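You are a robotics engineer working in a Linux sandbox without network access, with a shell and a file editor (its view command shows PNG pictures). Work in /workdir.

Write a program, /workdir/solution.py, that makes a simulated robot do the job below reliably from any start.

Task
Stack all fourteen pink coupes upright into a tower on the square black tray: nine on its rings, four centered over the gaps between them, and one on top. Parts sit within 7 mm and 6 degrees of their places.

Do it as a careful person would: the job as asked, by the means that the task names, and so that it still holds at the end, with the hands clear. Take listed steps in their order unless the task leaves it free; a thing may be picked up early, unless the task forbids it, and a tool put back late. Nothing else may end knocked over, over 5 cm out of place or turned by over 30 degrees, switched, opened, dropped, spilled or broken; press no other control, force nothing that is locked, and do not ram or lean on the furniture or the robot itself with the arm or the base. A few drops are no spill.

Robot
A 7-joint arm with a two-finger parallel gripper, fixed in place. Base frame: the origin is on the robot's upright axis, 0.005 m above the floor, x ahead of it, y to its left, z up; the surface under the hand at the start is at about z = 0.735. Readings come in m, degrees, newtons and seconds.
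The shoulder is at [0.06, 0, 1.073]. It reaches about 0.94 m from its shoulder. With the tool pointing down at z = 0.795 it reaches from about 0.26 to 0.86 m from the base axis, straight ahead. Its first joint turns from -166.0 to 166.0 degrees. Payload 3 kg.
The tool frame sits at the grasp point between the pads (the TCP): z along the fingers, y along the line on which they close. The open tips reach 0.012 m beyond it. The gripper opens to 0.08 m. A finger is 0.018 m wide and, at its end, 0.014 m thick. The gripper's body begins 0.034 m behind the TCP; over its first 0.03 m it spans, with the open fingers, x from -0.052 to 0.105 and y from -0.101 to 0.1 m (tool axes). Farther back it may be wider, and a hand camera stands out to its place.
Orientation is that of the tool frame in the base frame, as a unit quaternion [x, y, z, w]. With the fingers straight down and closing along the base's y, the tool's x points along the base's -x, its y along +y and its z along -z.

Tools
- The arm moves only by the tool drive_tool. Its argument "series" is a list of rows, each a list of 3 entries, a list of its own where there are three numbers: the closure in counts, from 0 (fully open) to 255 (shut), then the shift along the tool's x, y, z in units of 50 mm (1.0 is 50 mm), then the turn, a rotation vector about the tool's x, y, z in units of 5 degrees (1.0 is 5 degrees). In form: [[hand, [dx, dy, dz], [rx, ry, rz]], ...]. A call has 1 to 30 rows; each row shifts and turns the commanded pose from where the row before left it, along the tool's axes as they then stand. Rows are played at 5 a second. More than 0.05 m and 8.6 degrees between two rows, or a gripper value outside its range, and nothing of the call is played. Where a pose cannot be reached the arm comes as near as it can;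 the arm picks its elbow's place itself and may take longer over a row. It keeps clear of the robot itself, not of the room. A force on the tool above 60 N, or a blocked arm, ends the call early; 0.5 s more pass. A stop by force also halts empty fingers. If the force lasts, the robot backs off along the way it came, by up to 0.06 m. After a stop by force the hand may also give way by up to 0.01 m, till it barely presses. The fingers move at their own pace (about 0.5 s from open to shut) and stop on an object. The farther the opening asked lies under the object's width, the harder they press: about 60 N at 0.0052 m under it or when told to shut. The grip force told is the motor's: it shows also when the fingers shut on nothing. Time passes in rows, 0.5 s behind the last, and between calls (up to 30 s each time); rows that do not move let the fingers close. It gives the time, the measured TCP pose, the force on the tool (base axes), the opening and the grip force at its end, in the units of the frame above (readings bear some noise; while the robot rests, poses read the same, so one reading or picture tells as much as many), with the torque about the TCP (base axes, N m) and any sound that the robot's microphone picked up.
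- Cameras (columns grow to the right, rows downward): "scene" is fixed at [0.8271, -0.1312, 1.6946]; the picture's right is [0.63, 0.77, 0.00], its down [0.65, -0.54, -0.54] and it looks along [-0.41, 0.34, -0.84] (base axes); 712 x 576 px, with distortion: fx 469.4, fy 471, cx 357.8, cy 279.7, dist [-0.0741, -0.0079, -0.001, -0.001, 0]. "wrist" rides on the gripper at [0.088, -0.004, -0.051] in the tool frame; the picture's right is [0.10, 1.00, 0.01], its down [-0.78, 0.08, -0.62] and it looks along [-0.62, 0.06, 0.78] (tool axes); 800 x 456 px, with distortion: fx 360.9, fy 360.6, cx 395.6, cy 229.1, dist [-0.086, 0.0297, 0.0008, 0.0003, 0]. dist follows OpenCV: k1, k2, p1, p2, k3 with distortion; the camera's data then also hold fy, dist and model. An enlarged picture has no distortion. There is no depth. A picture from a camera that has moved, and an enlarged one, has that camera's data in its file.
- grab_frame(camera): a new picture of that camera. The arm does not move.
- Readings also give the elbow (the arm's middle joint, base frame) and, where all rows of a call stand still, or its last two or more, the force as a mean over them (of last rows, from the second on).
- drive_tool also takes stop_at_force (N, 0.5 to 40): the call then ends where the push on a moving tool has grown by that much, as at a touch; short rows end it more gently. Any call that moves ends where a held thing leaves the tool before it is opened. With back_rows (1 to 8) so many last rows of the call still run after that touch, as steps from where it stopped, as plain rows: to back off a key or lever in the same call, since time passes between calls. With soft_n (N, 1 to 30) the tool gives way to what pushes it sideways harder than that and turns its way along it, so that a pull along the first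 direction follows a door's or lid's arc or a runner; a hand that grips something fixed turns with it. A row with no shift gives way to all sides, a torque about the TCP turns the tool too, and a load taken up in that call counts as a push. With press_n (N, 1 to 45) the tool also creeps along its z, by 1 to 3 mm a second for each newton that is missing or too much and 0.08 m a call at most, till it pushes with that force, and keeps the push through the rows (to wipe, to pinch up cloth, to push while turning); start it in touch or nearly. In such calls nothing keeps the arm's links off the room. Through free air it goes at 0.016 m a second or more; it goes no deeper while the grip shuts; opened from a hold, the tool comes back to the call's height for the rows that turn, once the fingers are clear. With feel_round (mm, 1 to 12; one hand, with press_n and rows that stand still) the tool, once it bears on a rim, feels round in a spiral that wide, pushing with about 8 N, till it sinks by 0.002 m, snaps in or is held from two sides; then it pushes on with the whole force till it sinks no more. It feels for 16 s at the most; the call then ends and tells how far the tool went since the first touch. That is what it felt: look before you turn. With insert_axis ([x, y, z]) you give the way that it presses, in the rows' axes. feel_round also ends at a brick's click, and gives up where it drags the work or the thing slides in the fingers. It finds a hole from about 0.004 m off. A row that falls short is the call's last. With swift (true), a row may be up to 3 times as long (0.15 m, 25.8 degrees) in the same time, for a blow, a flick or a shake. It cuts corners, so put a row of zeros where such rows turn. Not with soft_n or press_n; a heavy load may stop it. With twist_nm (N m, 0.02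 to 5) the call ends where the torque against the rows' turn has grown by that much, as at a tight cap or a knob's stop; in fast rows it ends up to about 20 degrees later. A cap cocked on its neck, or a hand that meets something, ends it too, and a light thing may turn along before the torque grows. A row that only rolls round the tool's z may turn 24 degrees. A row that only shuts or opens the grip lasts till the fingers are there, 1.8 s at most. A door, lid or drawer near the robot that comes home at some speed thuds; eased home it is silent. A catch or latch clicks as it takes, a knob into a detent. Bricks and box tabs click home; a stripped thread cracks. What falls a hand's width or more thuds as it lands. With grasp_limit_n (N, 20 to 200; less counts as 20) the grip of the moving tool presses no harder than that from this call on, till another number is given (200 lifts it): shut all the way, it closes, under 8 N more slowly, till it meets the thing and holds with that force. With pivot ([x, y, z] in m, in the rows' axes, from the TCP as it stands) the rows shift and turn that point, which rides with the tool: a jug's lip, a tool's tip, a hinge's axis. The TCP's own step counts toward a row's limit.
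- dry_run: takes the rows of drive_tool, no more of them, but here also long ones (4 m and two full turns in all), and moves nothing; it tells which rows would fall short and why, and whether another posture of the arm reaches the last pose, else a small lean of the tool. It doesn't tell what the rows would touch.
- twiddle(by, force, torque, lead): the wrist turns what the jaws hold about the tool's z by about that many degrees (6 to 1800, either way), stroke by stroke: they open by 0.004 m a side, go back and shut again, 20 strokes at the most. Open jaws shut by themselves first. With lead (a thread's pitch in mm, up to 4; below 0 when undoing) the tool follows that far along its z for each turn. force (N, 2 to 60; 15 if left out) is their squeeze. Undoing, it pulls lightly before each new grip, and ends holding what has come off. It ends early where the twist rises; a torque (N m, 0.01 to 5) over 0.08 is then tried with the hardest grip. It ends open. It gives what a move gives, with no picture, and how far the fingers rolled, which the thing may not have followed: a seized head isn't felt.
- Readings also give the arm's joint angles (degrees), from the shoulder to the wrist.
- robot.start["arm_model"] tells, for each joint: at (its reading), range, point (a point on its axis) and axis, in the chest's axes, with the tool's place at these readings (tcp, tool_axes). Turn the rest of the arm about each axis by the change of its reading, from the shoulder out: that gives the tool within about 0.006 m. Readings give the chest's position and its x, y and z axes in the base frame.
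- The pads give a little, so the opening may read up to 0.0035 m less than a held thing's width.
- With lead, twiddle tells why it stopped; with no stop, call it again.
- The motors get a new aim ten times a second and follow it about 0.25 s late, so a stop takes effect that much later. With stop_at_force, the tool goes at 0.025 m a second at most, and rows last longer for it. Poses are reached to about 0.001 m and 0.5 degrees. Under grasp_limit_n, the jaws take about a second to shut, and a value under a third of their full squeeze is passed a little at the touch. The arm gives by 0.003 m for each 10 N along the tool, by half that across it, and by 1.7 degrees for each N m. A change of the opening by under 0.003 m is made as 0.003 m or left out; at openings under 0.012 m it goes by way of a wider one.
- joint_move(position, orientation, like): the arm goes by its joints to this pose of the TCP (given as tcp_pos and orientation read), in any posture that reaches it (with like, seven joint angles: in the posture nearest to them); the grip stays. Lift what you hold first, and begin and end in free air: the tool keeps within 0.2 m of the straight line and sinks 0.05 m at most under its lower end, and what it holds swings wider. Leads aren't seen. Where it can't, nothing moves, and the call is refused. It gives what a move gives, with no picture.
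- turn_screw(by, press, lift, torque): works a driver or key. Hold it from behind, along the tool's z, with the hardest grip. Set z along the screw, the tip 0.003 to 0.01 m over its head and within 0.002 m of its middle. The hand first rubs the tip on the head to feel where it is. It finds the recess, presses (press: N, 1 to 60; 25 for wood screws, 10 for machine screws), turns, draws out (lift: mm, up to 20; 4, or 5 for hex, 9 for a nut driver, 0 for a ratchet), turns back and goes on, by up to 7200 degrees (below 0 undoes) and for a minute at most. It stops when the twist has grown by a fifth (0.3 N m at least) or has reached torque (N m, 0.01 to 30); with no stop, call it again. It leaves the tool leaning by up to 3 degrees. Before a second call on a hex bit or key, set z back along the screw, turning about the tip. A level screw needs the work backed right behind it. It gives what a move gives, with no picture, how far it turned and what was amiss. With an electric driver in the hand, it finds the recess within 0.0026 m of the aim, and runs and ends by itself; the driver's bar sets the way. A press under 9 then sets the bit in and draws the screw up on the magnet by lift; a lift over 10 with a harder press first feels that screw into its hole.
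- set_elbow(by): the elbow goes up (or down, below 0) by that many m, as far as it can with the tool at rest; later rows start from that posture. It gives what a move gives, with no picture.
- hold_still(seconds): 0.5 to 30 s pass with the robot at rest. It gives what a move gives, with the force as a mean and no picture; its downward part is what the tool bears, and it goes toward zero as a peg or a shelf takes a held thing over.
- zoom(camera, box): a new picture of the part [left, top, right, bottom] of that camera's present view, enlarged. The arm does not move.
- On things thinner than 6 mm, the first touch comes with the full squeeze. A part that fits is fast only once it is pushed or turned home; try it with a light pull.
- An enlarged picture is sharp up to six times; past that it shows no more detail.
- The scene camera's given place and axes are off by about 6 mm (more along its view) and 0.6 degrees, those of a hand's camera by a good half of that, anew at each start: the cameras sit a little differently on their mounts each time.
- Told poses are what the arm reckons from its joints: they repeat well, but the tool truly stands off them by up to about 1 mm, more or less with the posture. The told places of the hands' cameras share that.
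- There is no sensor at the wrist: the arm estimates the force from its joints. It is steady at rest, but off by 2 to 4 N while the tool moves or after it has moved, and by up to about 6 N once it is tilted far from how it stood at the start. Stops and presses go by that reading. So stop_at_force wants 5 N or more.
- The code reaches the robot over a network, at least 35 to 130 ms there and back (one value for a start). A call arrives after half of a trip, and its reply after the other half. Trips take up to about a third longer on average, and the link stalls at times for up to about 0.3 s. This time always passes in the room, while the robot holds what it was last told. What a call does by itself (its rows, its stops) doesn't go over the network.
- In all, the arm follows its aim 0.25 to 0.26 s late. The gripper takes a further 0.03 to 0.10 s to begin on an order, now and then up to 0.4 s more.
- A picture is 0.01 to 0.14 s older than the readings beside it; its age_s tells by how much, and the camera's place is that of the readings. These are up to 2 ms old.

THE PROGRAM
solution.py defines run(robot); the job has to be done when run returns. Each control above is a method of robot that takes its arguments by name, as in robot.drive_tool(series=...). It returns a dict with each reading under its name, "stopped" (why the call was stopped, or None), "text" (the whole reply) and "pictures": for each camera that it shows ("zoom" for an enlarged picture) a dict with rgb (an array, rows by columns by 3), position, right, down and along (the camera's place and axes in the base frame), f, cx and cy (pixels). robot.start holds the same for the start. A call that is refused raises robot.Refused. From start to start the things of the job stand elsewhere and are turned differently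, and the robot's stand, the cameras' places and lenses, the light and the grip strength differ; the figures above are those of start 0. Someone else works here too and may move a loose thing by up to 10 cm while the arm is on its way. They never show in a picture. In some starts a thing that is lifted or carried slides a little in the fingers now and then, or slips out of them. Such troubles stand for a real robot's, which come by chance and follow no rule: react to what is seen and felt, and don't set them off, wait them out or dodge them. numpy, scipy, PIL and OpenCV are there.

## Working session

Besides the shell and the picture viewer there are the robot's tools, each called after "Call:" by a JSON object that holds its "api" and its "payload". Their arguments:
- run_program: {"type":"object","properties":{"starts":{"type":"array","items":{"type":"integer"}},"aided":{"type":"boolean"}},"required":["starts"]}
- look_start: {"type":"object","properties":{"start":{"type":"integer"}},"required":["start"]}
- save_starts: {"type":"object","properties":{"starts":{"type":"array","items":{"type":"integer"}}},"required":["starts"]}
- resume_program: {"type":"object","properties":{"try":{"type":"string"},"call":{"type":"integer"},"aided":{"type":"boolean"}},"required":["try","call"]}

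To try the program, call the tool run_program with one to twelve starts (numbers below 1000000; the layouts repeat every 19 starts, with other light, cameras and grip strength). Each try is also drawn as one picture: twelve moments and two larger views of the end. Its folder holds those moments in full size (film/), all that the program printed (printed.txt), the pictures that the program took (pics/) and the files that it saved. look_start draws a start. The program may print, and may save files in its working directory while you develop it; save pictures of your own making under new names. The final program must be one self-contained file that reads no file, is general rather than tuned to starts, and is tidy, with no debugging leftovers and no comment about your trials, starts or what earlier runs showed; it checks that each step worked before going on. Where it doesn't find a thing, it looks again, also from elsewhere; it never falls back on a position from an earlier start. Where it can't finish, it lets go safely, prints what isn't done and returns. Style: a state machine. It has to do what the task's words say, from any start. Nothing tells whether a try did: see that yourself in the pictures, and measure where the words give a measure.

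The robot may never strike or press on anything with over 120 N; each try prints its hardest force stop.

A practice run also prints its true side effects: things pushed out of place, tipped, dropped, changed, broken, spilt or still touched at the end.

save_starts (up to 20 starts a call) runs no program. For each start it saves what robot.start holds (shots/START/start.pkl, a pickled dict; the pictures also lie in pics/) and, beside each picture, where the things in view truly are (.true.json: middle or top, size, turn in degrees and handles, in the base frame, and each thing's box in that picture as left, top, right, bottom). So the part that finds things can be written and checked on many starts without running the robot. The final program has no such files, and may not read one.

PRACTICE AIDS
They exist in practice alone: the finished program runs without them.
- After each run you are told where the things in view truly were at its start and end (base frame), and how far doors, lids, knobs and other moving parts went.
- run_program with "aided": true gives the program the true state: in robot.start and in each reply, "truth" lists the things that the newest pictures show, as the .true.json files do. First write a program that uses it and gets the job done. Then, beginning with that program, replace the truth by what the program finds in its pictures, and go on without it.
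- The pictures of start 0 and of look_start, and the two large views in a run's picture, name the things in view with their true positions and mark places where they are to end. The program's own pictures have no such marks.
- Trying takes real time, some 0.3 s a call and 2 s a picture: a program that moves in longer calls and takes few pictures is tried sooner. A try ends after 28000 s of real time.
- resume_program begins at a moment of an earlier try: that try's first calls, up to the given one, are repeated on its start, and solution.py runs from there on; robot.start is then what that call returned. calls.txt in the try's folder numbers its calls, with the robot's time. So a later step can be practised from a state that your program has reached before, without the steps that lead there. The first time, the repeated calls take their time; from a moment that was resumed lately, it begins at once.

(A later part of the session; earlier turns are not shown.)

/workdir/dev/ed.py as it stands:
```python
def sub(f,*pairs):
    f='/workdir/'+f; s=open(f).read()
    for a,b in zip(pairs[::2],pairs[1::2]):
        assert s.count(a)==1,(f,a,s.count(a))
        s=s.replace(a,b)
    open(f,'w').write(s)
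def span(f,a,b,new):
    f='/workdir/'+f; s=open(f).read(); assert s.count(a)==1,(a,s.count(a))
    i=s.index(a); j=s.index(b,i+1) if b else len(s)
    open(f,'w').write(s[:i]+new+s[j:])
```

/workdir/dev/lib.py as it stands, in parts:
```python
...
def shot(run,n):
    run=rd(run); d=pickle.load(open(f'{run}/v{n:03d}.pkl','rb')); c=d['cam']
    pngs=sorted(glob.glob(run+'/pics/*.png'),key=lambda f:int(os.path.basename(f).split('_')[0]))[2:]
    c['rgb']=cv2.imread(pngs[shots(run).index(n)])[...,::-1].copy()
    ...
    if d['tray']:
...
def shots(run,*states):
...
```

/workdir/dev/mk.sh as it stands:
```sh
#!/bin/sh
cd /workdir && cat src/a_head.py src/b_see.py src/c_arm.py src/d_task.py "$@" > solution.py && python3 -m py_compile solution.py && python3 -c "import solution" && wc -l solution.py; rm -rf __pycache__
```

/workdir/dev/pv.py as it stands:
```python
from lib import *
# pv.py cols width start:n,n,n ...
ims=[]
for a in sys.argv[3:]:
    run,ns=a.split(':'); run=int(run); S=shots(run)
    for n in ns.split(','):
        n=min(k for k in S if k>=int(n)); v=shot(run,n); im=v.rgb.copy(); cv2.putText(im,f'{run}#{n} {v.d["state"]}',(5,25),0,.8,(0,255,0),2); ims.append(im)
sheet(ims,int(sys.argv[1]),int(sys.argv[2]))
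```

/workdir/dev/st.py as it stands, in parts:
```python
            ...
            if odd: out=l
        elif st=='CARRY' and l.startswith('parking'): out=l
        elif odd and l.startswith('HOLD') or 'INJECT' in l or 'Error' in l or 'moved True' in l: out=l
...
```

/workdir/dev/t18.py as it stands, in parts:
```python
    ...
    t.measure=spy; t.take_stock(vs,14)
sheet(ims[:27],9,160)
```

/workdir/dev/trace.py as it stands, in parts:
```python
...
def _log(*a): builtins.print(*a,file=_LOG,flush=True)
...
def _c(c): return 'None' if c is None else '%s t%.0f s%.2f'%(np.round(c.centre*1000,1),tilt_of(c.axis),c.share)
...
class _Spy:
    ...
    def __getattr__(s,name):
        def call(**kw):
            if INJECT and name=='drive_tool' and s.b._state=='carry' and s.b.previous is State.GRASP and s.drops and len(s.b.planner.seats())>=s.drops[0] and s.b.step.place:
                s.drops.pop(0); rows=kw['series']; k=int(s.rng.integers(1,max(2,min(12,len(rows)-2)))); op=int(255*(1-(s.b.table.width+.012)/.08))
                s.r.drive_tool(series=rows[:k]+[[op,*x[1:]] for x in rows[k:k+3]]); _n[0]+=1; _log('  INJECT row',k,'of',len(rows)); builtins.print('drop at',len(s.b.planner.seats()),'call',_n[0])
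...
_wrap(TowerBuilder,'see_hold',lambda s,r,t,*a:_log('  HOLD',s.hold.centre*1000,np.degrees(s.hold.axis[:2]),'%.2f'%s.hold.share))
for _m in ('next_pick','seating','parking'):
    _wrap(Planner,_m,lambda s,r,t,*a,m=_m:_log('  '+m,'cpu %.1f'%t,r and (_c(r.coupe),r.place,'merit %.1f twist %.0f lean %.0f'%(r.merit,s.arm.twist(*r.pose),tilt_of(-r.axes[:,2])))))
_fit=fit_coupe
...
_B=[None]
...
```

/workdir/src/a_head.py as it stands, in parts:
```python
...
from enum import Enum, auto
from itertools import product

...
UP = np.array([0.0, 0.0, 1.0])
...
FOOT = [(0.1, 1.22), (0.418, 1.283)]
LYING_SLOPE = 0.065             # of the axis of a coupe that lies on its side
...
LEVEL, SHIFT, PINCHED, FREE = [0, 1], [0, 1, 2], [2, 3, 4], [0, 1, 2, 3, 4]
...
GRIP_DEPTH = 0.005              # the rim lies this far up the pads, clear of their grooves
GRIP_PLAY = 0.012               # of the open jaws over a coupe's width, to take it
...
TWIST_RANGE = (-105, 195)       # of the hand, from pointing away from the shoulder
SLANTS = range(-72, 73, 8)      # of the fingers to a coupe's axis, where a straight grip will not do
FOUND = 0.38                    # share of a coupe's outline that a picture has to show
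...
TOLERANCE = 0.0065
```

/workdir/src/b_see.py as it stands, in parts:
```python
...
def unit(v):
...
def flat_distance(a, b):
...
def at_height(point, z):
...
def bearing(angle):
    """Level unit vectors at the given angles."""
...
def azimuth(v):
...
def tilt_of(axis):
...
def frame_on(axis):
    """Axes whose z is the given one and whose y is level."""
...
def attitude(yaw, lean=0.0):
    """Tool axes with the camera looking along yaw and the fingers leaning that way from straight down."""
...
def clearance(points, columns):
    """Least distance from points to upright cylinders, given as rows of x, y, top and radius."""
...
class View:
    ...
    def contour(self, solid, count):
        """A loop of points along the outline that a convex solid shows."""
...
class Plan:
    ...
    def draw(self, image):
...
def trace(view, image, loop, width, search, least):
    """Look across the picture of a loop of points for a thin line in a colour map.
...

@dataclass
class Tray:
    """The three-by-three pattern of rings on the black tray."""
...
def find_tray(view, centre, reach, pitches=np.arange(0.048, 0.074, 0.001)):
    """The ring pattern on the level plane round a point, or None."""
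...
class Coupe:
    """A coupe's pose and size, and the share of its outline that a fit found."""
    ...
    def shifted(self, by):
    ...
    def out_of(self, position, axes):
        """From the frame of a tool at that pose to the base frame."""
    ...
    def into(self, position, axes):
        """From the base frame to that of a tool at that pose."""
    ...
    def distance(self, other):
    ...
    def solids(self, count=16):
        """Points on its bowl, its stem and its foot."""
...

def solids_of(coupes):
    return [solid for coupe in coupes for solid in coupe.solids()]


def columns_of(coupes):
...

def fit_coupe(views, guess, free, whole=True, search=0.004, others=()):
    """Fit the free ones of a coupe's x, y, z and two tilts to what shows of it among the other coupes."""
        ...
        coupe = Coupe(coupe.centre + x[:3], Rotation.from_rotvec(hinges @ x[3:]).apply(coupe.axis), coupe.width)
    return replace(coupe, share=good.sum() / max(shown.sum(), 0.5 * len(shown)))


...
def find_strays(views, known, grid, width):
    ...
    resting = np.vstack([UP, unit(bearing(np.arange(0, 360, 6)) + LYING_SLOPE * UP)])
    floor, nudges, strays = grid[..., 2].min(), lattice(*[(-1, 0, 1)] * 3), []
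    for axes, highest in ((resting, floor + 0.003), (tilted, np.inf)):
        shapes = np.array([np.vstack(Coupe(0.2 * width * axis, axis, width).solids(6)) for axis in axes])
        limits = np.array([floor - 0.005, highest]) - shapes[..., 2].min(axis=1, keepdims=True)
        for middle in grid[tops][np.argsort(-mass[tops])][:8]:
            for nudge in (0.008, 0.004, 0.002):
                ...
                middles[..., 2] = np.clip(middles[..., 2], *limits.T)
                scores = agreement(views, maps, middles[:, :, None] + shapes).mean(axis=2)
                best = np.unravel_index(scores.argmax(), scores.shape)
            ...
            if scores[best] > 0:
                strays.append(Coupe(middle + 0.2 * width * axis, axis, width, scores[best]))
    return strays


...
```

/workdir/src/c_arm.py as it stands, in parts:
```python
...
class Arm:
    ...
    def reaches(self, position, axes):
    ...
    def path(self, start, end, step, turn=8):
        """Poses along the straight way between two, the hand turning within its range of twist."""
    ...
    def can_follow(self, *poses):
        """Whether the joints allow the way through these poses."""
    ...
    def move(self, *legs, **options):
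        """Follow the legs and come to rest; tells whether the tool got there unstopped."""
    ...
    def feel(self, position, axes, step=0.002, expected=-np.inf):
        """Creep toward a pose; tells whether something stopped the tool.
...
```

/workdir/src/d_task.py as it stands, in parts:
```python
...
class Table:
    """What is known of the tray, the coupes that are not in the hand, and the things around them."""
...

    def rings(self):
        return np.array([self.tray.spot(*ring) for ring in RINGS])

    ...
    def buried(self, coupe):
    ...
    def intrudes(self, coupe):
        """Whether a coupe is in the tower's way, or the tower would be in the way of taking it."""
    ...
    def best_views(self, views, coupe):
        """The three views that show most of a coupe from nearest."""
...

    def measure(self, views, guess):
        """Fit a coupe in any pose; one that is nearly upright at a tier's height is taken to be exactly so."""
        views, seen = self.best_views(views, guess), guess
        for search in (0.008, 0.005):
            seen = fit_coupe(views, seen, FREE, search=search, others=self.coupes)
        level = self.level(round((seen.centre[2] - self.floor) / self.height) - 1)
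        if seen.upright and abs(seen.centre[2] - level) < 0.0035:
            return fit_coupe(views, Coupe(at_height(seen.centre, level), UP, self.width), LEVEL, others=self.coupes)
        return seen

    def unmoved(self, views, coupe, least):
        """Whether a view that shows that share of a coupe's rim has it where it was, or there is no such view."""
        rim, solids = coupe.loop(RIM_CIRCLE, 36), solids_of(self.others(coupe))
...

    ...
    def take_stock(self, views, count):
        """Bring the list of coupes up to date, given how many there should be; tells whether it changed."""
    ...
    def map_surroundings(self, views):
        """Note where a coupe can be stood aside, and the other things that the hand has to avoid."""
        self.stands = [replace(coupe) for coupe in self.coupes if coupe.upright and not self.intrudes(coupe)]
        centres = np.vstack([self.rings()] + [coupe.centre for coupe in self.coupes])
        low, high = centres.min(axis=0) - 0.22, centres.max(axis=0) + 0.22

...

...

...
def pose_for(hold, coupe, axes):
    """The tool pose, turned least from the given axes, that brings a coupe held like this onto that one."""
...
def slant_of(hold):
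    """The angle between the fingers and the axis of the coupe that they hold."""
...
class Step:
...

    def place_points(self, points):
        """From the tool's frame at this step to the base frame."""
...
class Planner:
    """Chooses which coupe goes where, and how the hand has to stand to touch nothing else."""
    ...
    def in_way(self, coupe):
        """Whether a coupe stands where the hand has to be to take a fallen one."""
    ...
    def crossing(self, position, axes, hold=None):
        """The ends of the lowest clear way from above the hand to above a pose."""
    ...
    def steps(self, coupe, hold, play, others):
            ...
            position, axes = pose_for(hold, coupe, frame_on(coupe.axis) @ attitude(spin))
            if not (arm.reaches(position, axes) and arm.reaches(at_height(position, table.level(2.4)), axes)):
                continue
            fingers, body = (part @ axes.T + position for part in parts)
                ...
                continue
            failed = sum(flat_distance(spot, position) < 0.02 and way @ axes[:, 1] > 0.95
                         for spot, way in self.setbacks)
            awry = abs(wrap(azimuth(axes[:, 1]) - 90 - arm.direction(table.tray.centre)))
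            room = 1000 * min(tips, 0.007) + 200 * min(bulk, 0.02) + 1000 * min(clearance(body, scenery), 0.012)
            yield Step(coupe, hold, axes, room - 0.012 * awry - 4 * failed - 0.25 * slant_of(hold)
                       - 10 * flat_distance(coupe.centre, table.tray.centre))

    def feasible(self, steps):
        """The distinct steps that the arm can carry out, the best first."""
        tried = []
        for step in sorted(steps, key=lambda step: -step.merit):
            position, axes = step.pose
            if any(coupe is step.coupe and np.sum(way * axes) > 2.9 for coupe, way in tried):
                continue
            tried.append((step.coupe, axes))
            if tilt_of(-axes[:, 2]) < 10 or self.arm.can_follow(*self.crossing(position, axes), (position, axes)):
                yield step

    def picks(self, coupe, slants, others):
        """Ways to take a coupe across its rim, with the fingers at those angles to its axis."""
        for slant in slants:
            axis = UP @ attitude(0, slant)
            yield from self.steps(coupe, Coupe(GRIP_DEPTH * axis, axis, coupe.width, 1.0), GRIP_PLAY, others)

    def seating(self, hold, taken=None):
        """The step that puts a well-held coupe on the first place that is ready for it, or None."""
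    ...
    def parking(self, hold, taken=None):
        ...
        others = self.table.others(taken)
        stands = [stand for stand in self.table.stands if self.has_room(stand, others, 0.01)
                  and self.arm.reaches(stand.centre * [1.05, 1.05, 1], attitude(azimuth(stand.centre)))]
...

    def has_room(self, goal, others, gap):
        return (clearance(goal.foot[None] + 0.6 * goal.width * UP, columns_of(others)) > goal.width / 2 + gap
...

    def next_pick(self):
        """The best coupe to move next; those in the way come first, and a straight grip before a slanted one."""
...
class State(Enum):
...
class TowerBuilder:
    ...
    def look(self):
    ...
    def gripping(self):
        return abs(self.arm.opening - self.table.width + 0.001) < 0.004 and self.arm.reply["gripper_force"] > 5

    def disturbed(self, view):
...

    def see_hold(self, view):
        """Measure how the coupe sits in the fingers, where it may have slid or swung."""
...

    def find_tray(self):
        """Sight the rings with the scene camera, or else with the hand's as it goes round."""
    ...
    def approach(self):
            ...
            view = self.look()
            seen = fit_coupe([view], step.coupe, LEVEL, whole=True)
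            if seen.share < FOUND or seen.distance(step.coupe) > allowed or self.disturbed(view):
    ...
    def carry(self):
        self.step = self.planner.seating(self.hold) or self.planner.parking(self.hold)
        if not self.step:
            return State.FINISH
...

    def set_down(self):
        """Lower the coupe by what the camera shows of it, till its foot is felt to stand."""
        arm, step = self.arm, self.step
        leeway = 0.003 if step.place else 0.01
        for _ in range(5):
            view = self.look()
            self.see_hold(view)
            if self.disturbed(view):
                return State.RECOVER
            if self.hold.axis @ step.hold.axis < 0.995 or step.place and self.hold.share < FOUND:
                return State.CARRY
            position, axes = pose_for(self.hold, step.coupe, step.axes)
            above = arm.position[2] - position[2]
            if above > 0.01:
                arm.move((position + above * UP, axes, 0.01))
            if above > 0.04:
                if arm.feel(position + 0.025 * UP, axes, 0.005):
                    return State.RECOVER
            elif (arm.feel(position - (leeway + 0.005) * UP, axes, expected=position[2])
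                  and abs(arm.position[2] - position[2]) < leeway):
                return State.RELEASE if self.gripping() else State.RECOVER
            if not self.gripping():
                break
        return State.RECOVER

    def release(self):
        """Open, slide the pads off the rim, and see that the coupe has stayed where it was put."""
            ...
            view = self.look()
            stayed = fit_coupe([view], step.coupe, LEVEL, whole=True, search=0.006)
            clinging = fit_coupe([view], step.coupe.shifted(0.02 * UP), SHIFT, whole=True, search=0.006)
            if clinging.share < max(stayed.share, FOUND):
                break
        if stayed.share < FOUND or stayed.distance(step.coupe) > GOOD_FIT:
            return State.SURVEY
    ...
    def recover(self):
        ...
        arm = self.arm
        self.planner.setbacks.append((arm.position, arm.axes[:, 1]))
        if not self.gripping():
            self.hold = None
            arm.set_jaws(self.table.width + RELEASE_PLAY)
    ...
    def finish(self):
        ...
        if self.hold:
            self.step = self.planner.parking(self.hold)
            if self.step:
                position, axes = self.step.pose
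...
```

View /workdir/dev/m.png

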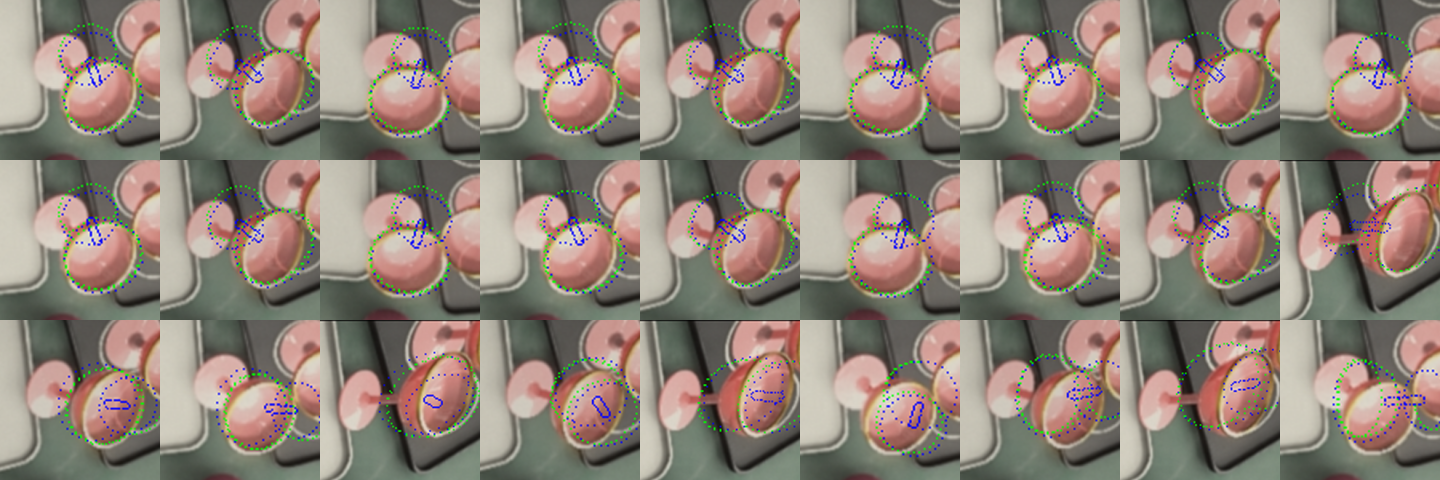

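```bash
cd /workdir && cat > /tmp/e6.py <<'EOF'
import sys; sys.path.insert(0,'/workdir/dev')
from ed import *
span('src/d_task.py','    def measure(self','    def unmoved(','''    def measure(self, views, guess):
        """Fit a coupe in any pose; one that is nearly upright at a tier's height is taken to be exactly so."""
        fit = partial(fit_coupe, self.best_views(views, guess), others=self.coupes)
        rim = fit(guess, FREE, whole=False, search=0.006)
        seen = fit(likeliest(fit(start, FREE, search=0.008) for start in (guess, rim)), FREE)
        share = max(seen.share, 0.75 * rim.share * (rim.distance(seen) < 0.003))
        level = self.level(round((seen.centre[2] - self.floor) / self.height) - 1)
        if seen.upright and abs(seen.centre[2] - level) < 0.0035:
            seen = fit(Coupe(at_height(seen.centre, level), UP, self.width), LEVEL)
        return replace(seen, share=share)

''')
sub('src/b_see.py','''def solids_of(''','''def likeliest(fits):
    return max(fits, key=lambda fit: fit.share)


def solids_of(''','''        shapes = np.array([np.vstack(Coupe(0.2 * width * axis, axis, width).solids(6)) for axis in axes])
        limits = np.array([floor - 0.005, highest]) - shapes[..., 2].min(axis=1, keepdims=True)
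''','''        frames = np.array([frame_on(axis).T for axis in axes])
        limits = np.array([floor - 0.005, highest]) - (shape @ frames)[..., 2].min(axis=1, keepdims=True)
        cores = shape * [0.8, 0.8, 1.0] @ frames
''','middles[:, :, None] + shapes)','middles[:, :, None] + cores)','''    floor, nudges, strays =''','''    shape = np.vstack(Coupe(0.2 * width * UP, UP, width).solids(6))
    floor, nudges, strays =''')
sub('src/a_head.py','from itertools','from functools import partial\nfrom itertools')
EOF
python3 /tmp/e6.py && cd dev && time python3 t17.py 010_start1 010_start31 011_start43 012_ | grep -v "old e10"
```

```text
010_start10 213 14 old e4 t0/0 s0.70
010_start10 347 14 new e2 t87/86 s0.48
010_start10 421 14 new e4 t87/86 s0.49
010_start10 483 14 new e4 t87/86 s0.50
010_start13 249 14 new e2 t86/86 s0.78
010_start13 308 14 new e1 t86/86 s0.77
010_start13 352 14 new e1 t86/86 s0.77
012_start46 150 14 new e1 t17/18 s0.69
012_start46 257 14 new e2 t85/82 s0.46
012_start46 357 14 new e1 t84/82 s0.50
012_start46 379 14 new e1 t84/82 s0.52
012_start46 464 14 new e1 t83/84 s0.59
012_start46 616 14 new e2 t86/86 s0.78
012_start47 229 14 new e2 t174/173 s0.56
012_start47 311 14 new e2 t173/173 s0.57
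012_start48 113 14 new e2 t81/81 s0.65
012_start48 171 14 new e2 t10/11 s0.53
012_start50 74 13 MISSED [0.633, 0.311, 0.789] t0 best 0.36
012_start51 127 14 new e1 t82/82 s0.63
012_start51 285 14 new e2 t92/90 s0.71
012_start51 332 14 new e1 t92/90 s0.69
63 cpu [ 1.44  2.41 10.44 12.78]
[0.2  0.25 0.3  0.35 0.4  0.45 0.5  0.55 0.6  0.65 0.7  0.75 0.8  0.85 0.9  0.95 1.  ]
true  [ 0  1  5  7  4 11 24 36 32 30 28 18  5  2  0  0]
false [135  30   6   1   0   0   0   0   0   0   0   0   0   0   0   0]
real	2m29.002s
user	4m42.852s
sys	0m5.246s
```

```bash
cd /workdir/dev && sed -i 's/^sheet(ims\[:27\],9,160)/sheet(ims[:int(os.environ.get("N",27))],int(os.environ.get("C",9)),int(os.environ.get("W",160)))/' t18.py && N=3 C=3 W=300 python3 t18.py 50:74:0.633,0.311,0.789 | head -3
```

```text
guess [634.55 311.9  827.4 ] [0. 0. 1.] 0.79 fit [632.76 311.18 827.4 ] [0. 0. 1.] 0.36
guess [633.79 311.45 827.4 ] [0. 0. 1.] 0.65 fit [632.76 311.18 827.4 ] [0. 0. 1.] 0.35
guess [632.86 311.12 827.4 ] [0. 0. 1.] 0.44 fit [632.75 311.17 827.4 ] [0. 0. 1.] 0.35
```

View /workdir/dev/m.png

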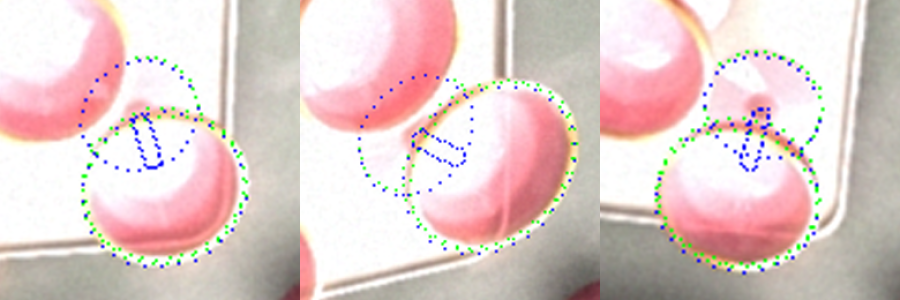

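```bash
cd /workdir && cat > /tmp/e7.py <<'EOF'
import sys; sys.path.insert(0,'/workdir/dev')
from ed import *
D='src/d_task.py'
sub(D,'''max(seen.share, 0.75 * rim.share * (rim.distance(seen) < 0.003))''','''max([seen.share] + [0.7 * other.share for other in (guess, rim) if other.distance(seen) < 0.003])''',
'''        self.stands = [replace(coupe) for coupe in self.coupes if coupe.upright and not self.intrudes(coupe)]
''','''        aside = [coupe for coupe in self.coupes if coupe.upright and not self.intrudes(coupe)]
        for coupe in aside:
            inward = np.mean([other.centre - coupe.centre for other in aside if coupe.distance(other) < 0.2], axis=0)
            self.stands.append(coupe.shifted(0.12 * inward))
''',
'''    def rings(self):''','''    def lying(self, stand, slope):
        """A coupe on its side at a stand, with its mouth toward the robot."""
        axis = unit(bearing(azimuth(stand.centre) + 160) + slope * UP)
        return Coupe(at_height(stand.centre + 0.4 * self.height * axis, self.floor + self.width / 2), axis, self.width)

    def rings(self):''',
'''            if not (arm.reaches(position, axes) and arm.reaches(at_height(position, table.level(2.4)), axes)):
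''','''            if not (axes[2, 2] < -0.25 and arm.reaches(position, axes)
                    and arm.reaches(at_height(position, table.level(2.4)), axes)):
''',
'''            failed = sum(flat_distance(spot, position) < 0.02 and way @ axes[:, 1] > 0.95
                         for spot, way in self.setbacks)
''','''            failed = sum(1 + 3 * (way @ axes[:, 1] > 0.95) for spot, way in self.setbacks
                         if flat_distance(spot, position) < 0.02)
''','- 4 * failed','- failed')
sub('src/b_see.py','axis, width, scores[best]))','axis, width, scores[best] / 3))')
span(D,'    def feasible(self','    def seating(','''    def feasible(self, steps):
        """The distinct steps that the arm can carry out, the best first."""
        tried = []
        for step in sorted(steps, key=lambda step: -step.merit):
            if len(tried) > 40 or any(step.resembles(other) for other in tried):
                continue
            tried.append(step)
            if tilt_of(-step.axes[:, 2]) < 10 or self.arm.can_follow(*self.crossing(*step.pose), step.pose):
                yield step

    def picks(self, coupe, slants, others):
        """Ways to take a coupe across its rim, or from behind across its foot, at those slants to its axis."""
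        for slant in slants:
            axis = UP @ attitude(0, slant)
            depth = GRIP_DEPTH if abs(slant) < 100 else self.table.height - GRIP_DEPTH
            yield from self.steps(coupe, Coupe(depth * axis, axis, coupe.width, 1.0), GRIP_PLAY, others)

''')
span(D,'    def has_room(self','    def next_pick(','''    def laying(self, hold, taken=None):
        """The step that lays a held coupe where another grip can stand it up, or None."""
        table, others = self.table, self.table.others(taken)
        beds = [table.lying(stand, -0.36 if by_foot(hold) else LYING_SLOPE) for stand in table.stands]
        beds = [bed for bed in beds if self.has_room(bed, others, 0.01) and not table.intrudes(bed)]
        return next(self.feasible(step for bed in beds for step in self.steps(bed, hold, GRIP_PLAY, others)), None)

    def has_room(self, goal, others, gap):
        bowl, stem, foot = goal.solids(24)
        points = np.vstack([bowl, stem, foot + TOLERANCE * UP])
        return clearance(points, columns_of(others)) > gap and not self.in_way(goal)

    def useful(self, picks):
        """The best pick after which the coupe can be stood in a better place, or else be laid in one, or None."""
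        second_best = None
        for step in self.feasible(picks):
            coupe, hold = step.coupe, step.hold
            awkward = self.table.intrudes(coupe) or self.in_way(coupe) or slant_of(hold) > 1
            if self.seating(hold, coupe) or awkward and self.parking(hold, coupe):
                return step
            if not second_best and not coupe.upright and self.laying(hold, coupe):
                second_best = step
        return second_best

    def reserve(self):
        """Keep free the least crowded room from which a coupe that has fallen by the tower can be taken."""
        table = self.table
        fallen = [coupe for coupe in table.coupes if not coupe.upright]
        picks = [step for coupe in fallen if table.intrudes(coupe)
                 for step in self.picks(coupe, SLANTS, [other for other in fallen if other is not coupe])]
        for step in picks:
            self.reserved = step.place_points(self.hand)
            step.merit -= 30 * sum(1 + 2 * table.buried(coupe) for coupe in table.coupes if self.in_way(coupe))
        step = next(self.feasible(picks), None)
        self.reserved = step.place_points(self.hand) if step else np.zeros((0, 3))

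''')
sub(D,'self.has_room(stand, others, 0.01)','self.has_room(stand, others, 0.005)',
'''@dataclass
class Step:''','''def by_foot(hold):
    return np.linalg.norm(hold.foot) < np.linalg.norm(hold.centre)


@dataclass
class Step:''','''    def place_points(self''','''    def resembles(self, other):
        return self.coupe is other.coupe and self.hold is other.hold and np.sum(self.axes * other.axes) > 2.8

    def place_points(self''',
'''        return abs(self.arm.opening - self.table.width + 0.001) < 0.004 and''','''        span = self.table.width * (2 * FOOT[-1][0] if by_foot(self.step.hold) else 1)
        return abs(self.arm.opening - span + 0.001) < 0.004 and''',
'''fit_coupe([view], step.coupe, LEVEL, whole=True)''','''fit_coupe([view], step.coupe, LEVEL, others=self.table.others(step.coupe))''',
'''        self.step = self.planner.seating(self.hold) or self.planner.parking(self.hold)
''','''        planner, hold = self.planner, self.hold
        self.step = planner.seating(hold) or planner.parking(hold) or planner.laying(hold)
''',
'''            stayed = fit_coupe([view], step.coupe, LEVEL, whole=True, search=0.006)
            clinging = fit_coupe([view], step.coupe.shifted(0.02 * UP), SHIFT, whole=True, search=0.006)
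''','''            stayed = fit_coupe([view], step.coupe, LEVEL, search=0.006, others=table.coupes)
            clinging = fit_coupe([view], step.coupe.shifted(0.02 * UP), SHIFT, search=0.006, others=table.coupes)
''','''        if stayed.share < FOUND or stayed''','''        if not stayed.upright or stayed.share < FOUND or stayed''',
'''        self.planner.setbacks.append((arm.position, arm.axes[:, 1]))
''','''        self.planner.setbacks.append((arm.position, arm.axes[:, 1]))
        self.step.coupe.share = 0.0
''','''            self.step = self.planner.parking(self.hold)
''','''            self.step = self.planner.parking(self.hold) or self.planner.laying(self.hold)
''')
span(D,'    def see_hold(self','    def find_tray(self','''    def see_hold(self):
        """Measure how the coupe sits in the fingers, where it may have slid or swung; gives the view."""
        view, position, axes, fits = self.arm.look(), self.arm.position, self.arm.axes, []
        for swing, slide in product((0, 8, -8, 16, -16, 24, -24), (0, 0.004, 0.008, 0.012, 0.016, -0.004)):
            guess = self.hold.out_of(position, axes @ Rotation.from_euler("Y", swing, degrees=True).as_matrix())
            fits.append(fit_coupe([view], guess.shifted(-slide * UP), PINCHED))
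            if fits[-1].share > 1.5 * FOUND:
                break
        seen = likeliest(fits)
        self.hold = seen.into(position, axes) if seen.share > FOUND else replace(self.hold, share=0.0)
        view.hand += seen.solids()
        return view

''')
span(D,'    def set_down(self','    def release(self','''    def set_down(self):
        """Lower the coupe by what the camera shows of it, till it is felt to rest at the right height."""
        arm, step = self.arm, self.step
        for _ in range(5):
            if self.disturbed(self.see_hold()):
                break
            if self.hold.axis @ step.hold.axis < 0.99 or step.place and self.hold.share < FOUND:
                return State.CARRY
            position, axes = pose_for(self.hold, step.coupe, step.axes)
            above = arm.position[2] - position[2]
            if above > 0.01:
                arm.move((position + above * UP, axes, 0.01))
            if above > 0.04:
                if arm.feel(position + 0.025 * UP, axes, 0.005) or not self.gripping():
                    break
                continue
            leeway = 0.0035 if step.coupe.upright and self.hold.share > FOUND else 0.02
            touched = arm.feel(position - (leeway + 0.005) * UP, axes, expected=position[2])
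            if not self.gripping():
                break
            if abs(arm.position[2] - position[2]) < leeway if touched else not step.coupe.upright:
                return State.RELEASE
        return State.RECOVER

''')
sub('src/a_head.py','SLANTS = range(-72, 73, 8)      #','SLANTS = range(-152, 153, 8)    #')
span('dev/trace.py','def fit_coupe(','_cal=','''def fit_coupe(views,guess,freedom,whole=True,**k):
    r=_fit(views,guess,freedom,whole,**k)
    if whole and _B[0]._state in ('approach','release'): _log('  fit',_c(r),'d',(r.centre-guess.centre)*1000)
    return r
''')
sub('dev/trace.py',"('next_pick','seating','parking')","('next_pick','seating','parking','laying')","'merit %.1f twist %.0f lean %.0f'%(r.merit,","'slant %.0f twist %.0f lean %.0f'%(slant_of(r.hold),",
"s.rng.integers(1,max(2,min(12,len(rows)-2)))","s.rng.integers(5,max(6,min(12,len(rows)-2)))")
sub('dev/st.py',"l.startswith('parking')","(l.startswith('parking') and 'None' not in l[-6:] or l.startswith('laying'))")
EOF
python3 /tmp/e7.py && dev/mk.sh dev/trace.py && grep -n "" runs/012_start47/calls.txt | sed -n '222,228p' | cut -c1-120
```

```text
1429 solution.py
222:222 387.0 s drive_tool
223:223 388.6 s drive_tool
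224:224 391.8 s drive_tool
225:225 394.6 s drive_tool
226:226 395.7 s drive_tool
227:227 398.1 s drive_tool
228:228 399.9 s drive_tool
```

```bash
cd /workdir && cat > dev/mkres.py <<'EOF'
from lib import *
# mkres.py run:call ... -> dev/res.py, which restores the program's knowledge for resume_program
out={}
for a in sys.argv[1:]:
    run,call=a.split(':'); run='/workdir/runs/'+run
    vs=[shot(run,n) for n in shots(run,'survey')[:7]]; t=vs[0].table; t.take_stock(vs,14); t.map_surroundings(vs)
    v=shot(run,min(n for n in shots(run) if n>int(call)))
    l=[l for l in open(run+'/log.txt') if l.startswith(f'  #{call} ')][0]; p=tuple(float(x)/1000 for x in l.split('[')[1].split(']')[0].split())
    out[p]=(v.d['mount'],v.d['tray'],v.d['coupes'],[s.centre for s in t.stands],t.scenery)
open('/workdir/dev/res.py','w').write('''
_RES=pickle.loads(%r)
def _resume(self):
    self._state='resume'
    mount,tray,coupes,stands,scenery=_RES[min(_RES,key=lambda p:np.linalg.norm(self.arm.position-p))]
    self.arm.mount=mount; t=self.table=Table(Tray(*tray)); t.coupes=[Coupe(*c,.7) for c in coupes]; t.stands=[Coupe(s,UP,t.width) for s in stands]; t.scenery=scenery
    self.planner=Planner(self.arm,t); return State.SURVEY
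TowerBuilder.find_tray=_resume
'''%pickle.dumps(out))
EOF
cd dev && python3 mkres.py 012_start47:308 012_start51:329 012_start46:739; cd ..; for a in 47:311 51:332 46:742; do grep -B7 "#${a#*:} " runs/012_start${a%:*}/log.txt | cut -c1-70 | grep "#"; done
```

```text
  #307 drive t534 [512.2 390.3 904.3] F [0.4, -0.7, 0.7] op 0.0665 0.1
  #308 pic
  #309 drive t537 [ 511.9  390.6 1107.4] F [-1.0, -1.5, -1.4] op 0.066
  #310 drive t539 [ 680.4  107.9 1106.9] F [0.2, -0.4, 0.3] op 0.0665 
  #311 pic
  #328 drive t551 [406.  249.4 926.9] F [-0.4, -0.7, 0.4] op 0.0693 0.
  #329 pic
  #330 drive t553 [ 405.8  248.6 1123. ] F [-0.8, -0.9, 1.0] op 0.0693
  #331 drive t556 [ 616.5  -17.5 1122.5] F [0.1, 0.1, 1.0] op 0.0693 0
  #332 pic
  #738 drive t1235 [498.5 467.6 903.2] F [1.2, 0.3, 1.2] op 0.0629 0.2
  #739 pic
  #740 drive t1238 [ 497.7  467.  1116.7] F [0.1, 0.5, 2.1] op 0.0629 
  #741 drive t1240 [ 748.5  180.5 1117.1] F [1.9, -1.1, 1.4] op 0.0629
  #742 picTraceback (most recent call last):
  File "/workdir/dev/mkres.py", line 8, in <module>
    l=[l for l in open(run+'/log.txt') if l.startswith(f'  #{call} ')][0]; p=tuple(float(x)/1000 for x in l.split('[')[1].split(']')[0].split())
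                                                                                                          ~~~~~~~~~~~~^^^
IndexError: list index out of range
```

```bash
cd /workdir/dev && python3 mkres.py 012_start47:309 012_start51:330 012_start46:740 && ./mk.sh dev/trace.py dev/res.py
```

```text
1437 solution.py
```

Call:
{"api": "resume_program", "payload": {"try": "012_start47", "call": 309, "aided": true}}

```text
start 47: the program crashed; ended at 537 s after 0 calls; force stops 0; side effects: none; picture: runs/013_start47/film.png
truly, at the start (base frame, m): square drip tray middle [0.522, 0.433, 0.739], turned -57.0 degrees; tasting coupe middle [0.251, 0.813, 0.776], turned 141.0 degrees; tasting coupe middle [0.203, 0.756, 0.776], turned 41.0 degrees; tasting coupe middle [0.285, 0.749, 0.776], turned 145.0 degrees; tasting coupe middle [0.262, 0.681, 0.776], turned 123.0 degrees; tasting coupe middle [0.357, 0.678, 0.776], turned 77.0 degrees; tasting coupe middle [0.324, 0.612, 0.776], turned -93.0 degrees; tasting coupe middle [0.413, 0.611, 0.776], turned -137.0 degrees; tasting coupe middle [0.642, 0.256, 0.776], turned 174.0 degrees; tasting coupe middle [0.633, 0.181, 0.776], turned -14.0 degrees; tasting coupe middle [0.708, 0.213, 0.776], turned 180.0 degrees; tasting coupe middle [0.7, 0.125, 0.776], turned -22.0 degrees; tasting coupe middle [0.787, 0.138, 0.776], turned 54.0 degrees; tasting coupe middle [0.751, 0.07, 0.776], turned 113.0 degrees; tasting coupe middle [0.828, 0.075, 0.776], turned 104.0 degrees; serving tray middle [0.304, 0.699, 0.739], turned -47.0 degrees
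truly, at the end (base frame, m): square drip tray middle [0.522, 0.433, 0.739], turned -57.0 degrees; tasting coupe middle [0.512, 0.39, 0.851], turned 81.0 degrees; tasting coupe middle [0.53, 0.475, 0.851], turned 41.0 degrees; tasting coupe middle [0.479, 0.44, 0.851], turned 113.0 degrees; tasting coupe middle [0.606, 0.414, 0.775], turned 55.0 degrees; tasting coupe middle [0.54, 0.519, 0.775], turned 112.0 degrees; tasting coupe middle [0.573, 0.466, 0.775], turned -93.0 degrees; tasting coupe middle [0.521, 0.432, 0.775], turned -138.0 degrees; tasting coupe middle [0.488, 0.482, 0.775], turned 165.0 degrees; tasting coupe middle [0.556, 0.381, 0.775], turned 26.0 degrees; tasting coupe middle [0.469, 0.398, 0.775], turned 180.0 degrees; tasting coupe middle [0.436, 0.449, 0.775], turned -28.0 degrees; tasting coupe middle [0.504, 0.348, 0.775], turned -26.0 degrees; tasting coupe middle [0.587, 0.21, 0.78], turned 25.0 degrees; tasting coupe middle [0.565, 0.423, 0.851], turned 143.0 degrees; pink tube middle [0.736, 0.438, 0.769], turned 2.0 degrees
Traceback (most recent call last):
  File "solution.py", line 1420, in run
    spy=_Spy(robot); b=spy.b=_B[0]=TowerBuilder(spy)
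                                   ~~~~~~~~~~~~^^^^^
  File "solution.py", line 1100, in __init__
    self.arm = Arm(robot)
               ~~~^^^^^^^
  File "solution.py", line 606, in __init__
    camera = robot.start["pictures"]["wrist"]
             ~~~~~~~~~~~~~~~~~~~~~~~^^^^^^^^^
KeyError: 'wrist'
```

Call:
{"api": "resume_program", "payload": {"try": "012_start51", "call": 330, "aided": true}}

```text
start 51: the program crashed; ended at 553 s after 0 calls; force stops 0; side effects: none; picture: runs/014_start51/film.png
truly, at the start (base frame, m): square drip tray middle [0.414, 0.295, 0.754], turned -55.0 degrees; tasting coupe middle [0.156, 0.672, 0.793], turned 89.0 degrees; tasting coupe middle [0.101, 0.604, 0.793], turned 14.0 degrees; tasting coupe middle [0.211, 0.616, 0.793], turned 73.0 degrees; tasting coupe middle [0.168, 0.515, 0.793], turned -160.0 degrees; tasting coupe middle [0.252, 0.532, 0.793], turned -11.0 degrees; tasting coupe middle [0.227, 0.457, 0.793], turned -141.0 degrees; tasting coupe middle [0.319, 0.476, 0.793], turned -77.0 degrees; tasting coupe middle [0.577, 0.14, 0.793], turned -97.0 degrees; tasting coupe middle [0.55, 0.058, 0.793], turned -54.0 degrees; tasting coupe middle [0.63, 0.057, 0.793], turned 163.0 degrees; tasting coupe middle [0.605, -0.03, 0.793], turned 174.0 degrees; tasting coupe middle [0.685, 0.002, 0.793], turned 39.0 degrees; tasting coupe middle [0.675, -0.095, 0.793], turned 94.0 degrees; tasting coupe middle [0.767, -0.036, 0.793], turned 169.0 degrees; pink tube middle [0.626, 0.316, 0.785], turned 8.0 degrees
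truly, at the end (base frame, m): square drip tray middle [0.414, 0.295, 0.754], turned -55.0 degrees; tasting coupe middle [0.154, 0.735, 0.779], turned -33.0 degrees; tasting coupe middle [0.46, 0.287, 0.872], turned 59.0 degrees; tasting coupe middle [0.421, 0.34, 0.872], turned 103.0 degrees; tasting coupe middle [0.429, 0.385, 0.792], turned -175.0 degrees; tasting coupe middle [0.451, 0.241, 0.792], turned 34.0 degrees; tasting coupe middle [0.361, 0.257, 0.792], turned -111.0 degrees; tasting coupe middle [0.414, 0.294, 0.792], turned -62.0 degrees; tasting coupe middle [0.466, 0.332, 0.792], turned -95.0 degrees; tasting coupe middle [0.377, 0.347, 0.792], turned -9.0 degrees; tasting coupe middle [0.503, 0.28, 0.792], turned 148.0 degrees; tasting coupe middle [0.323, 0.31, 0.792], turned -146.0 degrees; tasting coupe middle [0.398, 0.204, 0.792], turned 79.0 degrees; tasting coupe middle [0.368, 0.302, 0.872], turned 114.0 degrees; tasting coupe middle [0.406, 0.249, 0.872], turned 120.0 degrees; pink tube middle [0.626, 0.316, 0.785], turned 8.0 degrees
Traceback (most recent call last):
  File "solution.py", line 1420, in run
    spy=_Spy(robot); b=spy.b=_B[0]=TowerBuilder(spy)
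                                   ~~~~~~~~~~~~^^^^^
  File "solution.py", line 1100, in __init__
    self.arm = Arm(robot)
               ~~~^^^^^^^
  File "solution.py", line 606, in __init__
    camera = robot.start["pictures"]["wrist"]
             ~~~~~~~~~~~~~~~~~~~~~~~^^^^^^^^^
KeyError: 'wrist'
```

Call:
{"api": "resume_program", "payload": {"try": "012_start46", "call": 740, "aided": true}}

```text
start 46: the program crashed; ended at 1238 s after 0 calls; force stops 0; side effects: none; picture: runs/015_start46/film.png
truly, at the start (base frame, m): square drip tray middle [0.494, 0.508, 0.748], turned -38.0 degrees; tasting coupe middle [0.164, 0.782, 0.782], turned 51.0 degrees; tasting coupe middle [0.149, 0.685, 0.782], turned -110.0 degrees; tasting coupe middle [0.247, 0.742, 0.782], turned -124.0 degrees; tasting coupe middle [0.247, 0.621, 0.782], turned 113.0 degrees; tasting coupe middle [0.31, 0.657, 0.782], turned -2.0 degrees; tasting coupe middle [0.311, 0.571, 0.782], turned -114.0 degrees; tasting coupe middle [0.39, 0.627, 0.782], turned 38.0 degrees; tasting coupe middle [0.621, 0.396, 0.782], turned 130.0 degrees; tasting coupe middle [0.617, 0.305, 0.782], turned -49.0 degrees; tasting coupe middle [0.687, 0.329, 0.782], turned -42.0 degrees; tasting coupe middle [0.679, 0.246, 0.782], turned -67.0 degrees; tasting coupe middle [0.764, 0.262, 0.782], turned -32.0 degrees; tasting coupe middle [0.729, 0.199, 0.782], turned 89.0 degrees; tasting coupe middle [0.829, 0.207, 0.782], turned -144.0 degrees; serving tray middle [0.251, 0.674, 0.748], turned -38.0 degrees
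truly, at the end (base frame, m): square drip tray middle [0.494, 0.508, 0.748], turned -38.0 degrees; tasting coupe middle [0.454, 0.504, 0.852], turned 51.0 degrees; tasting coupe middle [0.493, 0.508, 0.781], turned -158.0 degrees; tasting coupe middle [0.533, 0.513, 0.852], turned -169.0 degrees; tasting coupe middle [0.54, 0.472, 0.781], turned 134.0 degrees; tasting coupe middle [0.486, 0.589, 0.781], turned -8.0 degrees; tasting coupe middle [0.448, 0.544, 0.781], turned 171.0 degrees; tasting coupe middle [0.457, 0.462, 0.781], turned 43.0 degrees; tasting coupe middle [0.29, 0.583, 0.772], turned -130.0 degrees; tasting coupe middle [0.575, 0.517, 0.781], turned -7.0 degrees; tasting coupe middle [0.53, 0.552, 0.781], turned -165.0 degrees; tasting coupe middle [0.502, 0.427, 0.781], turned 145.0 degrees; tasting coupe middle [0.413, 0.497, 0.781], turned 14.0 degrees; tasting coupe middle [0.49, 0.55, 0.852], turned 95.0 degrees; tasting coupe middle [0.497, 0.468, 0.852], turned 176.0 degrees; pink tube middle [0.69, 0.504, 0.779], turned -39.0 degrees
Traceback (most recent call last):
  File "solution.py", line 1420, in run
    spy=_Spy(robot); b=spy.b=_B[0]=TowerBuilder(spy)
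                                   ~~~~~~~~~~~~^^^^^
  File "solution.py", line 1100, in __init__
    self.arm = Arm(robot)
               ~~~^^^^^^^
  File "solution.py", line 606, in __init__
    camera = robot.start["pictures"]["wrist"]
             ~~~~~~~~~~~~~~~~~~~~~~~^^^^^^^^^
KeyError: 'wrist'
```

```bash
cd /workdir/dev && python3 - <<'EOF'
from ed import *
sub('dev/trace.py',"    spy=_Spy(robot);","    if 'wrist' not in robot.start['pictures']:\n        r=robot.grab_frame(camera='wrist'); robot.start['pictures']=r['pictures']; robot.start['truth']=r.get('truth')\n    spy=_Spy(robot);")
sub('dev/lib.py',"int(os.path.basename(f).split('_')[0]))[2:]","int(os.path.basename(f).split('_')[0])); pngs=pngs[len(pngs)-len(shots(run))-2*('ERRS' in open(run+'/log.txt').read()):]")
EOF
./mk.sh dev/trace.py dev/res.py
```

```text
1439 solution.py
```

Call:
{"api": "resume_program", "payload": {"try": "012_start47", "call": 309, "aided": true}}

```text
start 47: the program ran to its end; ended at 1117 s after 641 calls; force stops 0; side effects: none; picture: runs/016_start47/film.png
truly, at the start (base frame, m): square drip tray middle [0.522, 0.433, 0.739], turned -57.0 degrees; tasting coupe middle [0.251, 0.813, 0.776], turned 141.0 degrees; tasting coupe middle [0.203, 0.756, 0.776], turned 41.0 degrees; tasting coupe middle [0.285, 0.749, 0.776], turned 145.0 degrees; tasting coupe middle [0.262, 0.681, 0.776], turned 123.0 degrees; tasting coupe middle [0.357, 0.678, 0.776], turned 77.0 degrees; tasting coupe middle [0.324, 0.612, 0.776], turned -93.0 degrees; tasting coupe middle [0.413, 0.611, 0.776], turned -137.0 degrees; tasting coupe middle [0.642, 0.256, 0.776], turned 174.0 degrees; tasting coupe middle [0.633, 0.181, 0.776], turned -14.0 degrees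; tasting coupe middle [0.708, 0.213, 0.776], turned 180.0 degrees; tasting coupe middle [0.7, 0.125, 0.776], turned -22.0 degrees; tasting coupe middle [0.787, 0.138, 0.776], turned 54.0 degrees; tasting coupe middle [0.751, 0.07, 0.776], turned 113.0 degrees; tasting coupe middle [0.828, 0.075, 0.776], turned 104.0 degrees; serving tray middle [0.304, 0.699, 0.739], turned -47.0 degrees
truly, at the end (base frame, m): square drip tray middle [0.522, 0.433, 0.739], turned -57.0 degrees; tasting coupe middle [0.512, 0.39, 0.851], turned 81.0 degrees; tasting coupe middle [0.53, 0.475, 0.851], turned 41.0 degrees; tasting coupe middle [0.479, 0.44, 0.851], turned 113.0 degrees; tasting coupe middle [0.606, 0.414, 0.775], turned 55.0 degrees; tasting coupe middle [0.54, 0.519, 0.775], turned 112.0 degrees; tasting coupe middle [0.573, 0.466, 0.775], turned -93.0 degrees; tasting coupe middle [0.521, 0.432, 0.775], turned -138.0 degrees; tasting coupe middle [0.488, 0.482, 0.775], turned 165.0 degrees; tasting coupe middle [0.556, 0.381, 0.775], turned 26.0 degrees; tasting coupe middle [0.469, 0.398, 0.775], turned 180.0 degrees; tasting coupe middle [0.436, 0.449, 0.775], turned -28.0 degrees; tasting coupe middle [0.504, 0.348, 0.775], turned -26.0 degrees; tasting coupe middle [0.521, 0.432, 0.928], turned 38.0 degrees; tasting coupe middle [0.565, 0.423, 0.851], turned 143.0 degrees
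The tower stands.
FIN1 SUR12 CHO13 APP11 REC8 GRA3 CAR3 SET3 REL3 FIN1
WORST 2.9 0
```

```bash
cd /workdir && python3 dev/st.py 47 | cut -c1-170 | awk 'NR<9 || NR>21'; grep -c dry runs/016_start47/log.txt; grep dry runs/016_start47/log.txt | grep -v "every row" | cut -c1-230 | head -4
```

```text
== 016_start47
15 STOCK 14 changed False cpu 8.9 [584. 206.5 743.7] t173 s0.60
56 next_pick cpu 9.9 ([584. 206.5 743.7] t173 s0.60, None, slant 104 twist -91 lean 72)
59 APPROACH->RECOVER fit [584. 206.4 743.7] t173 s0.31 d [ 0. -0.1 0. ]
75 STOCK 14 changed False cpu 9.7 [584.2 206.4 743.7] t173 s0.62
116 next_pick cpu 9.3 ([584.2 206.4 743.7] t173 s0.62, None, slant 104 twist -70 lean 74)
118 APPROACH->RECOVER fit [584.2 206.8 743.7] t173 s0.23 d [0. 0.4 0. ]
134 STOCK 14 changed False cpu 9.3 [584. 206.3 743.6] t173 s0.59
418 APPROACH->RECOVER fit [584.3 206.8 743.9] t174 s0.26 d [-0. 0.2 0. ]
434 STOCK 14 changed False cpu 9.8 [584.2 206.5 743.9] t173 s0.56
476 next_pick cpu 10.2 ([584.2 206.5 743.9] t173 s0.56, None, slant 120 twist 35 lean 67)
478 APPROACH->RECOVER fit [584.2 206.4 743.9] t173 s0.37 d [ 0. -0.1 0. ]
494 STOCK 14 changed False cpu 10.2 [584.3 206.6 743.8] t173 s0.59
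536 next_pick cpu 10.0 ([584.3 206.6 743.8] t173 s0.59, None, slant 120 twist 185 lean 54)
543 laying cpu 0.3 ([613.1 181.1 766.7] t110 s0.00, None, slant 120 twist 149 lean 29)
545 HOLD [-61.5 0. 35.5] [-49.6 0. ] 0.00
548 HOLD [-61.5 0. 35.5] [-49.6 0. ] 0.00
551 coupe [0.643, 0.175, 0.766] 86
570 STOCK 14 changed True cpu 10.6 [605.3 185.4 769.2] t86 s0.85
572 next_pick cpu 1.7 ([605.3 185.4 769.2] t86 s0.85, None, slant 40 twist 146 lean 46)
579 parking cpu 1.2 ([403. 617.9 813.4] t0 s0.00, None, slant 40 twist -16 lean 40)
582 HOLD [-3.5 -0. -4.1] [-37. 0.1] 0.60
586 HOLD [-3.2 -0. -3.8] [-37. -0.3] 0.69
621 next_pick cpu 0.0 None
636 next_pick cpu 0.0 None
377
  #17 dry would fall short: row 9, 10 (row 9: joint 5 at its end (1 is at the shoulder); short by 0.008 m and 2.0 degrees; no clear posture reaches the last pose from here; it does with the tool turned by [4.0,
  #22 dry would fall short: row 10 (row 10: joint 5 at its end (1 is at the shoulder); short by 0.02 m and 1.0 degrees; no clear posture reaches the last pose from here; it does with the tool turned by [6.0, 3.
  #76 dry would fall short: row 9, 10 (row 9: joint 5 at its end (1 is at the shoulder); short by 0.01 m and 2.0 degrees; no clear posture reaches the last pose from here; it does with the tool turned by [4.0, 
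  #80 dry would fall short: row 10 (row 10: joint 5 at its end (1 is at the shoulder); short by 0.049 m and 0.0 degrees; no clear posture reaches the last pose from here; it does with the tool turned by [6.0, 3
```

```bash
cd /workdir/dev && python3 - <<'EOF'
from ed import *
sub('dev/pv.py',"ims.append(im)","ims.append(im); c=v.hold.out_of(v.d['p'],v.d['R']) if v.hold else v.target\n        for s in c.solids(32) if c else (): draw(im,v,v.contour(s,40),(0,0,255),2)")
EOF
python3 pv.py 3 450 47:59,478,538,545,548,552
```

```text
(no output)
```

View /workdir/dev/m.png

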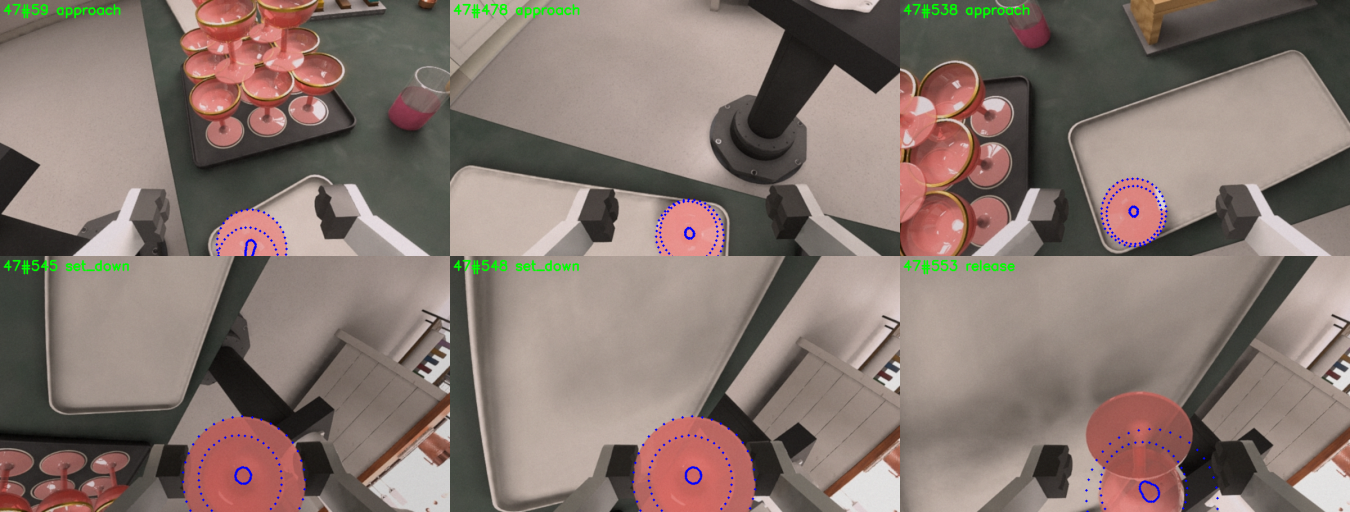

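```bash
cd /workdir/dev && python3 - <<'EOF'
from ed import *
sub('src/b_see.py',"max(shown.sum(), 0.5 * len(shown))","max(shown.sum(), len(shown) / (3 if whole else 2))")
span('src/d_task.py',"            yield Step(coupe, hold, axes, room","    def feasible",'''            strain = 0.012 * awry + 0.1 * tilt_of(-axes[:, 2]) + 0.2 * min(slant_of(hold), 100)
            yield Step(coupe, hold, axes, room - strain - failed - 10 * flat_distance(position, table.tray.centre))

''')
EOF
./mk.sh dev/trace.py dev/res.py
```

```text
1439 solution.py
```

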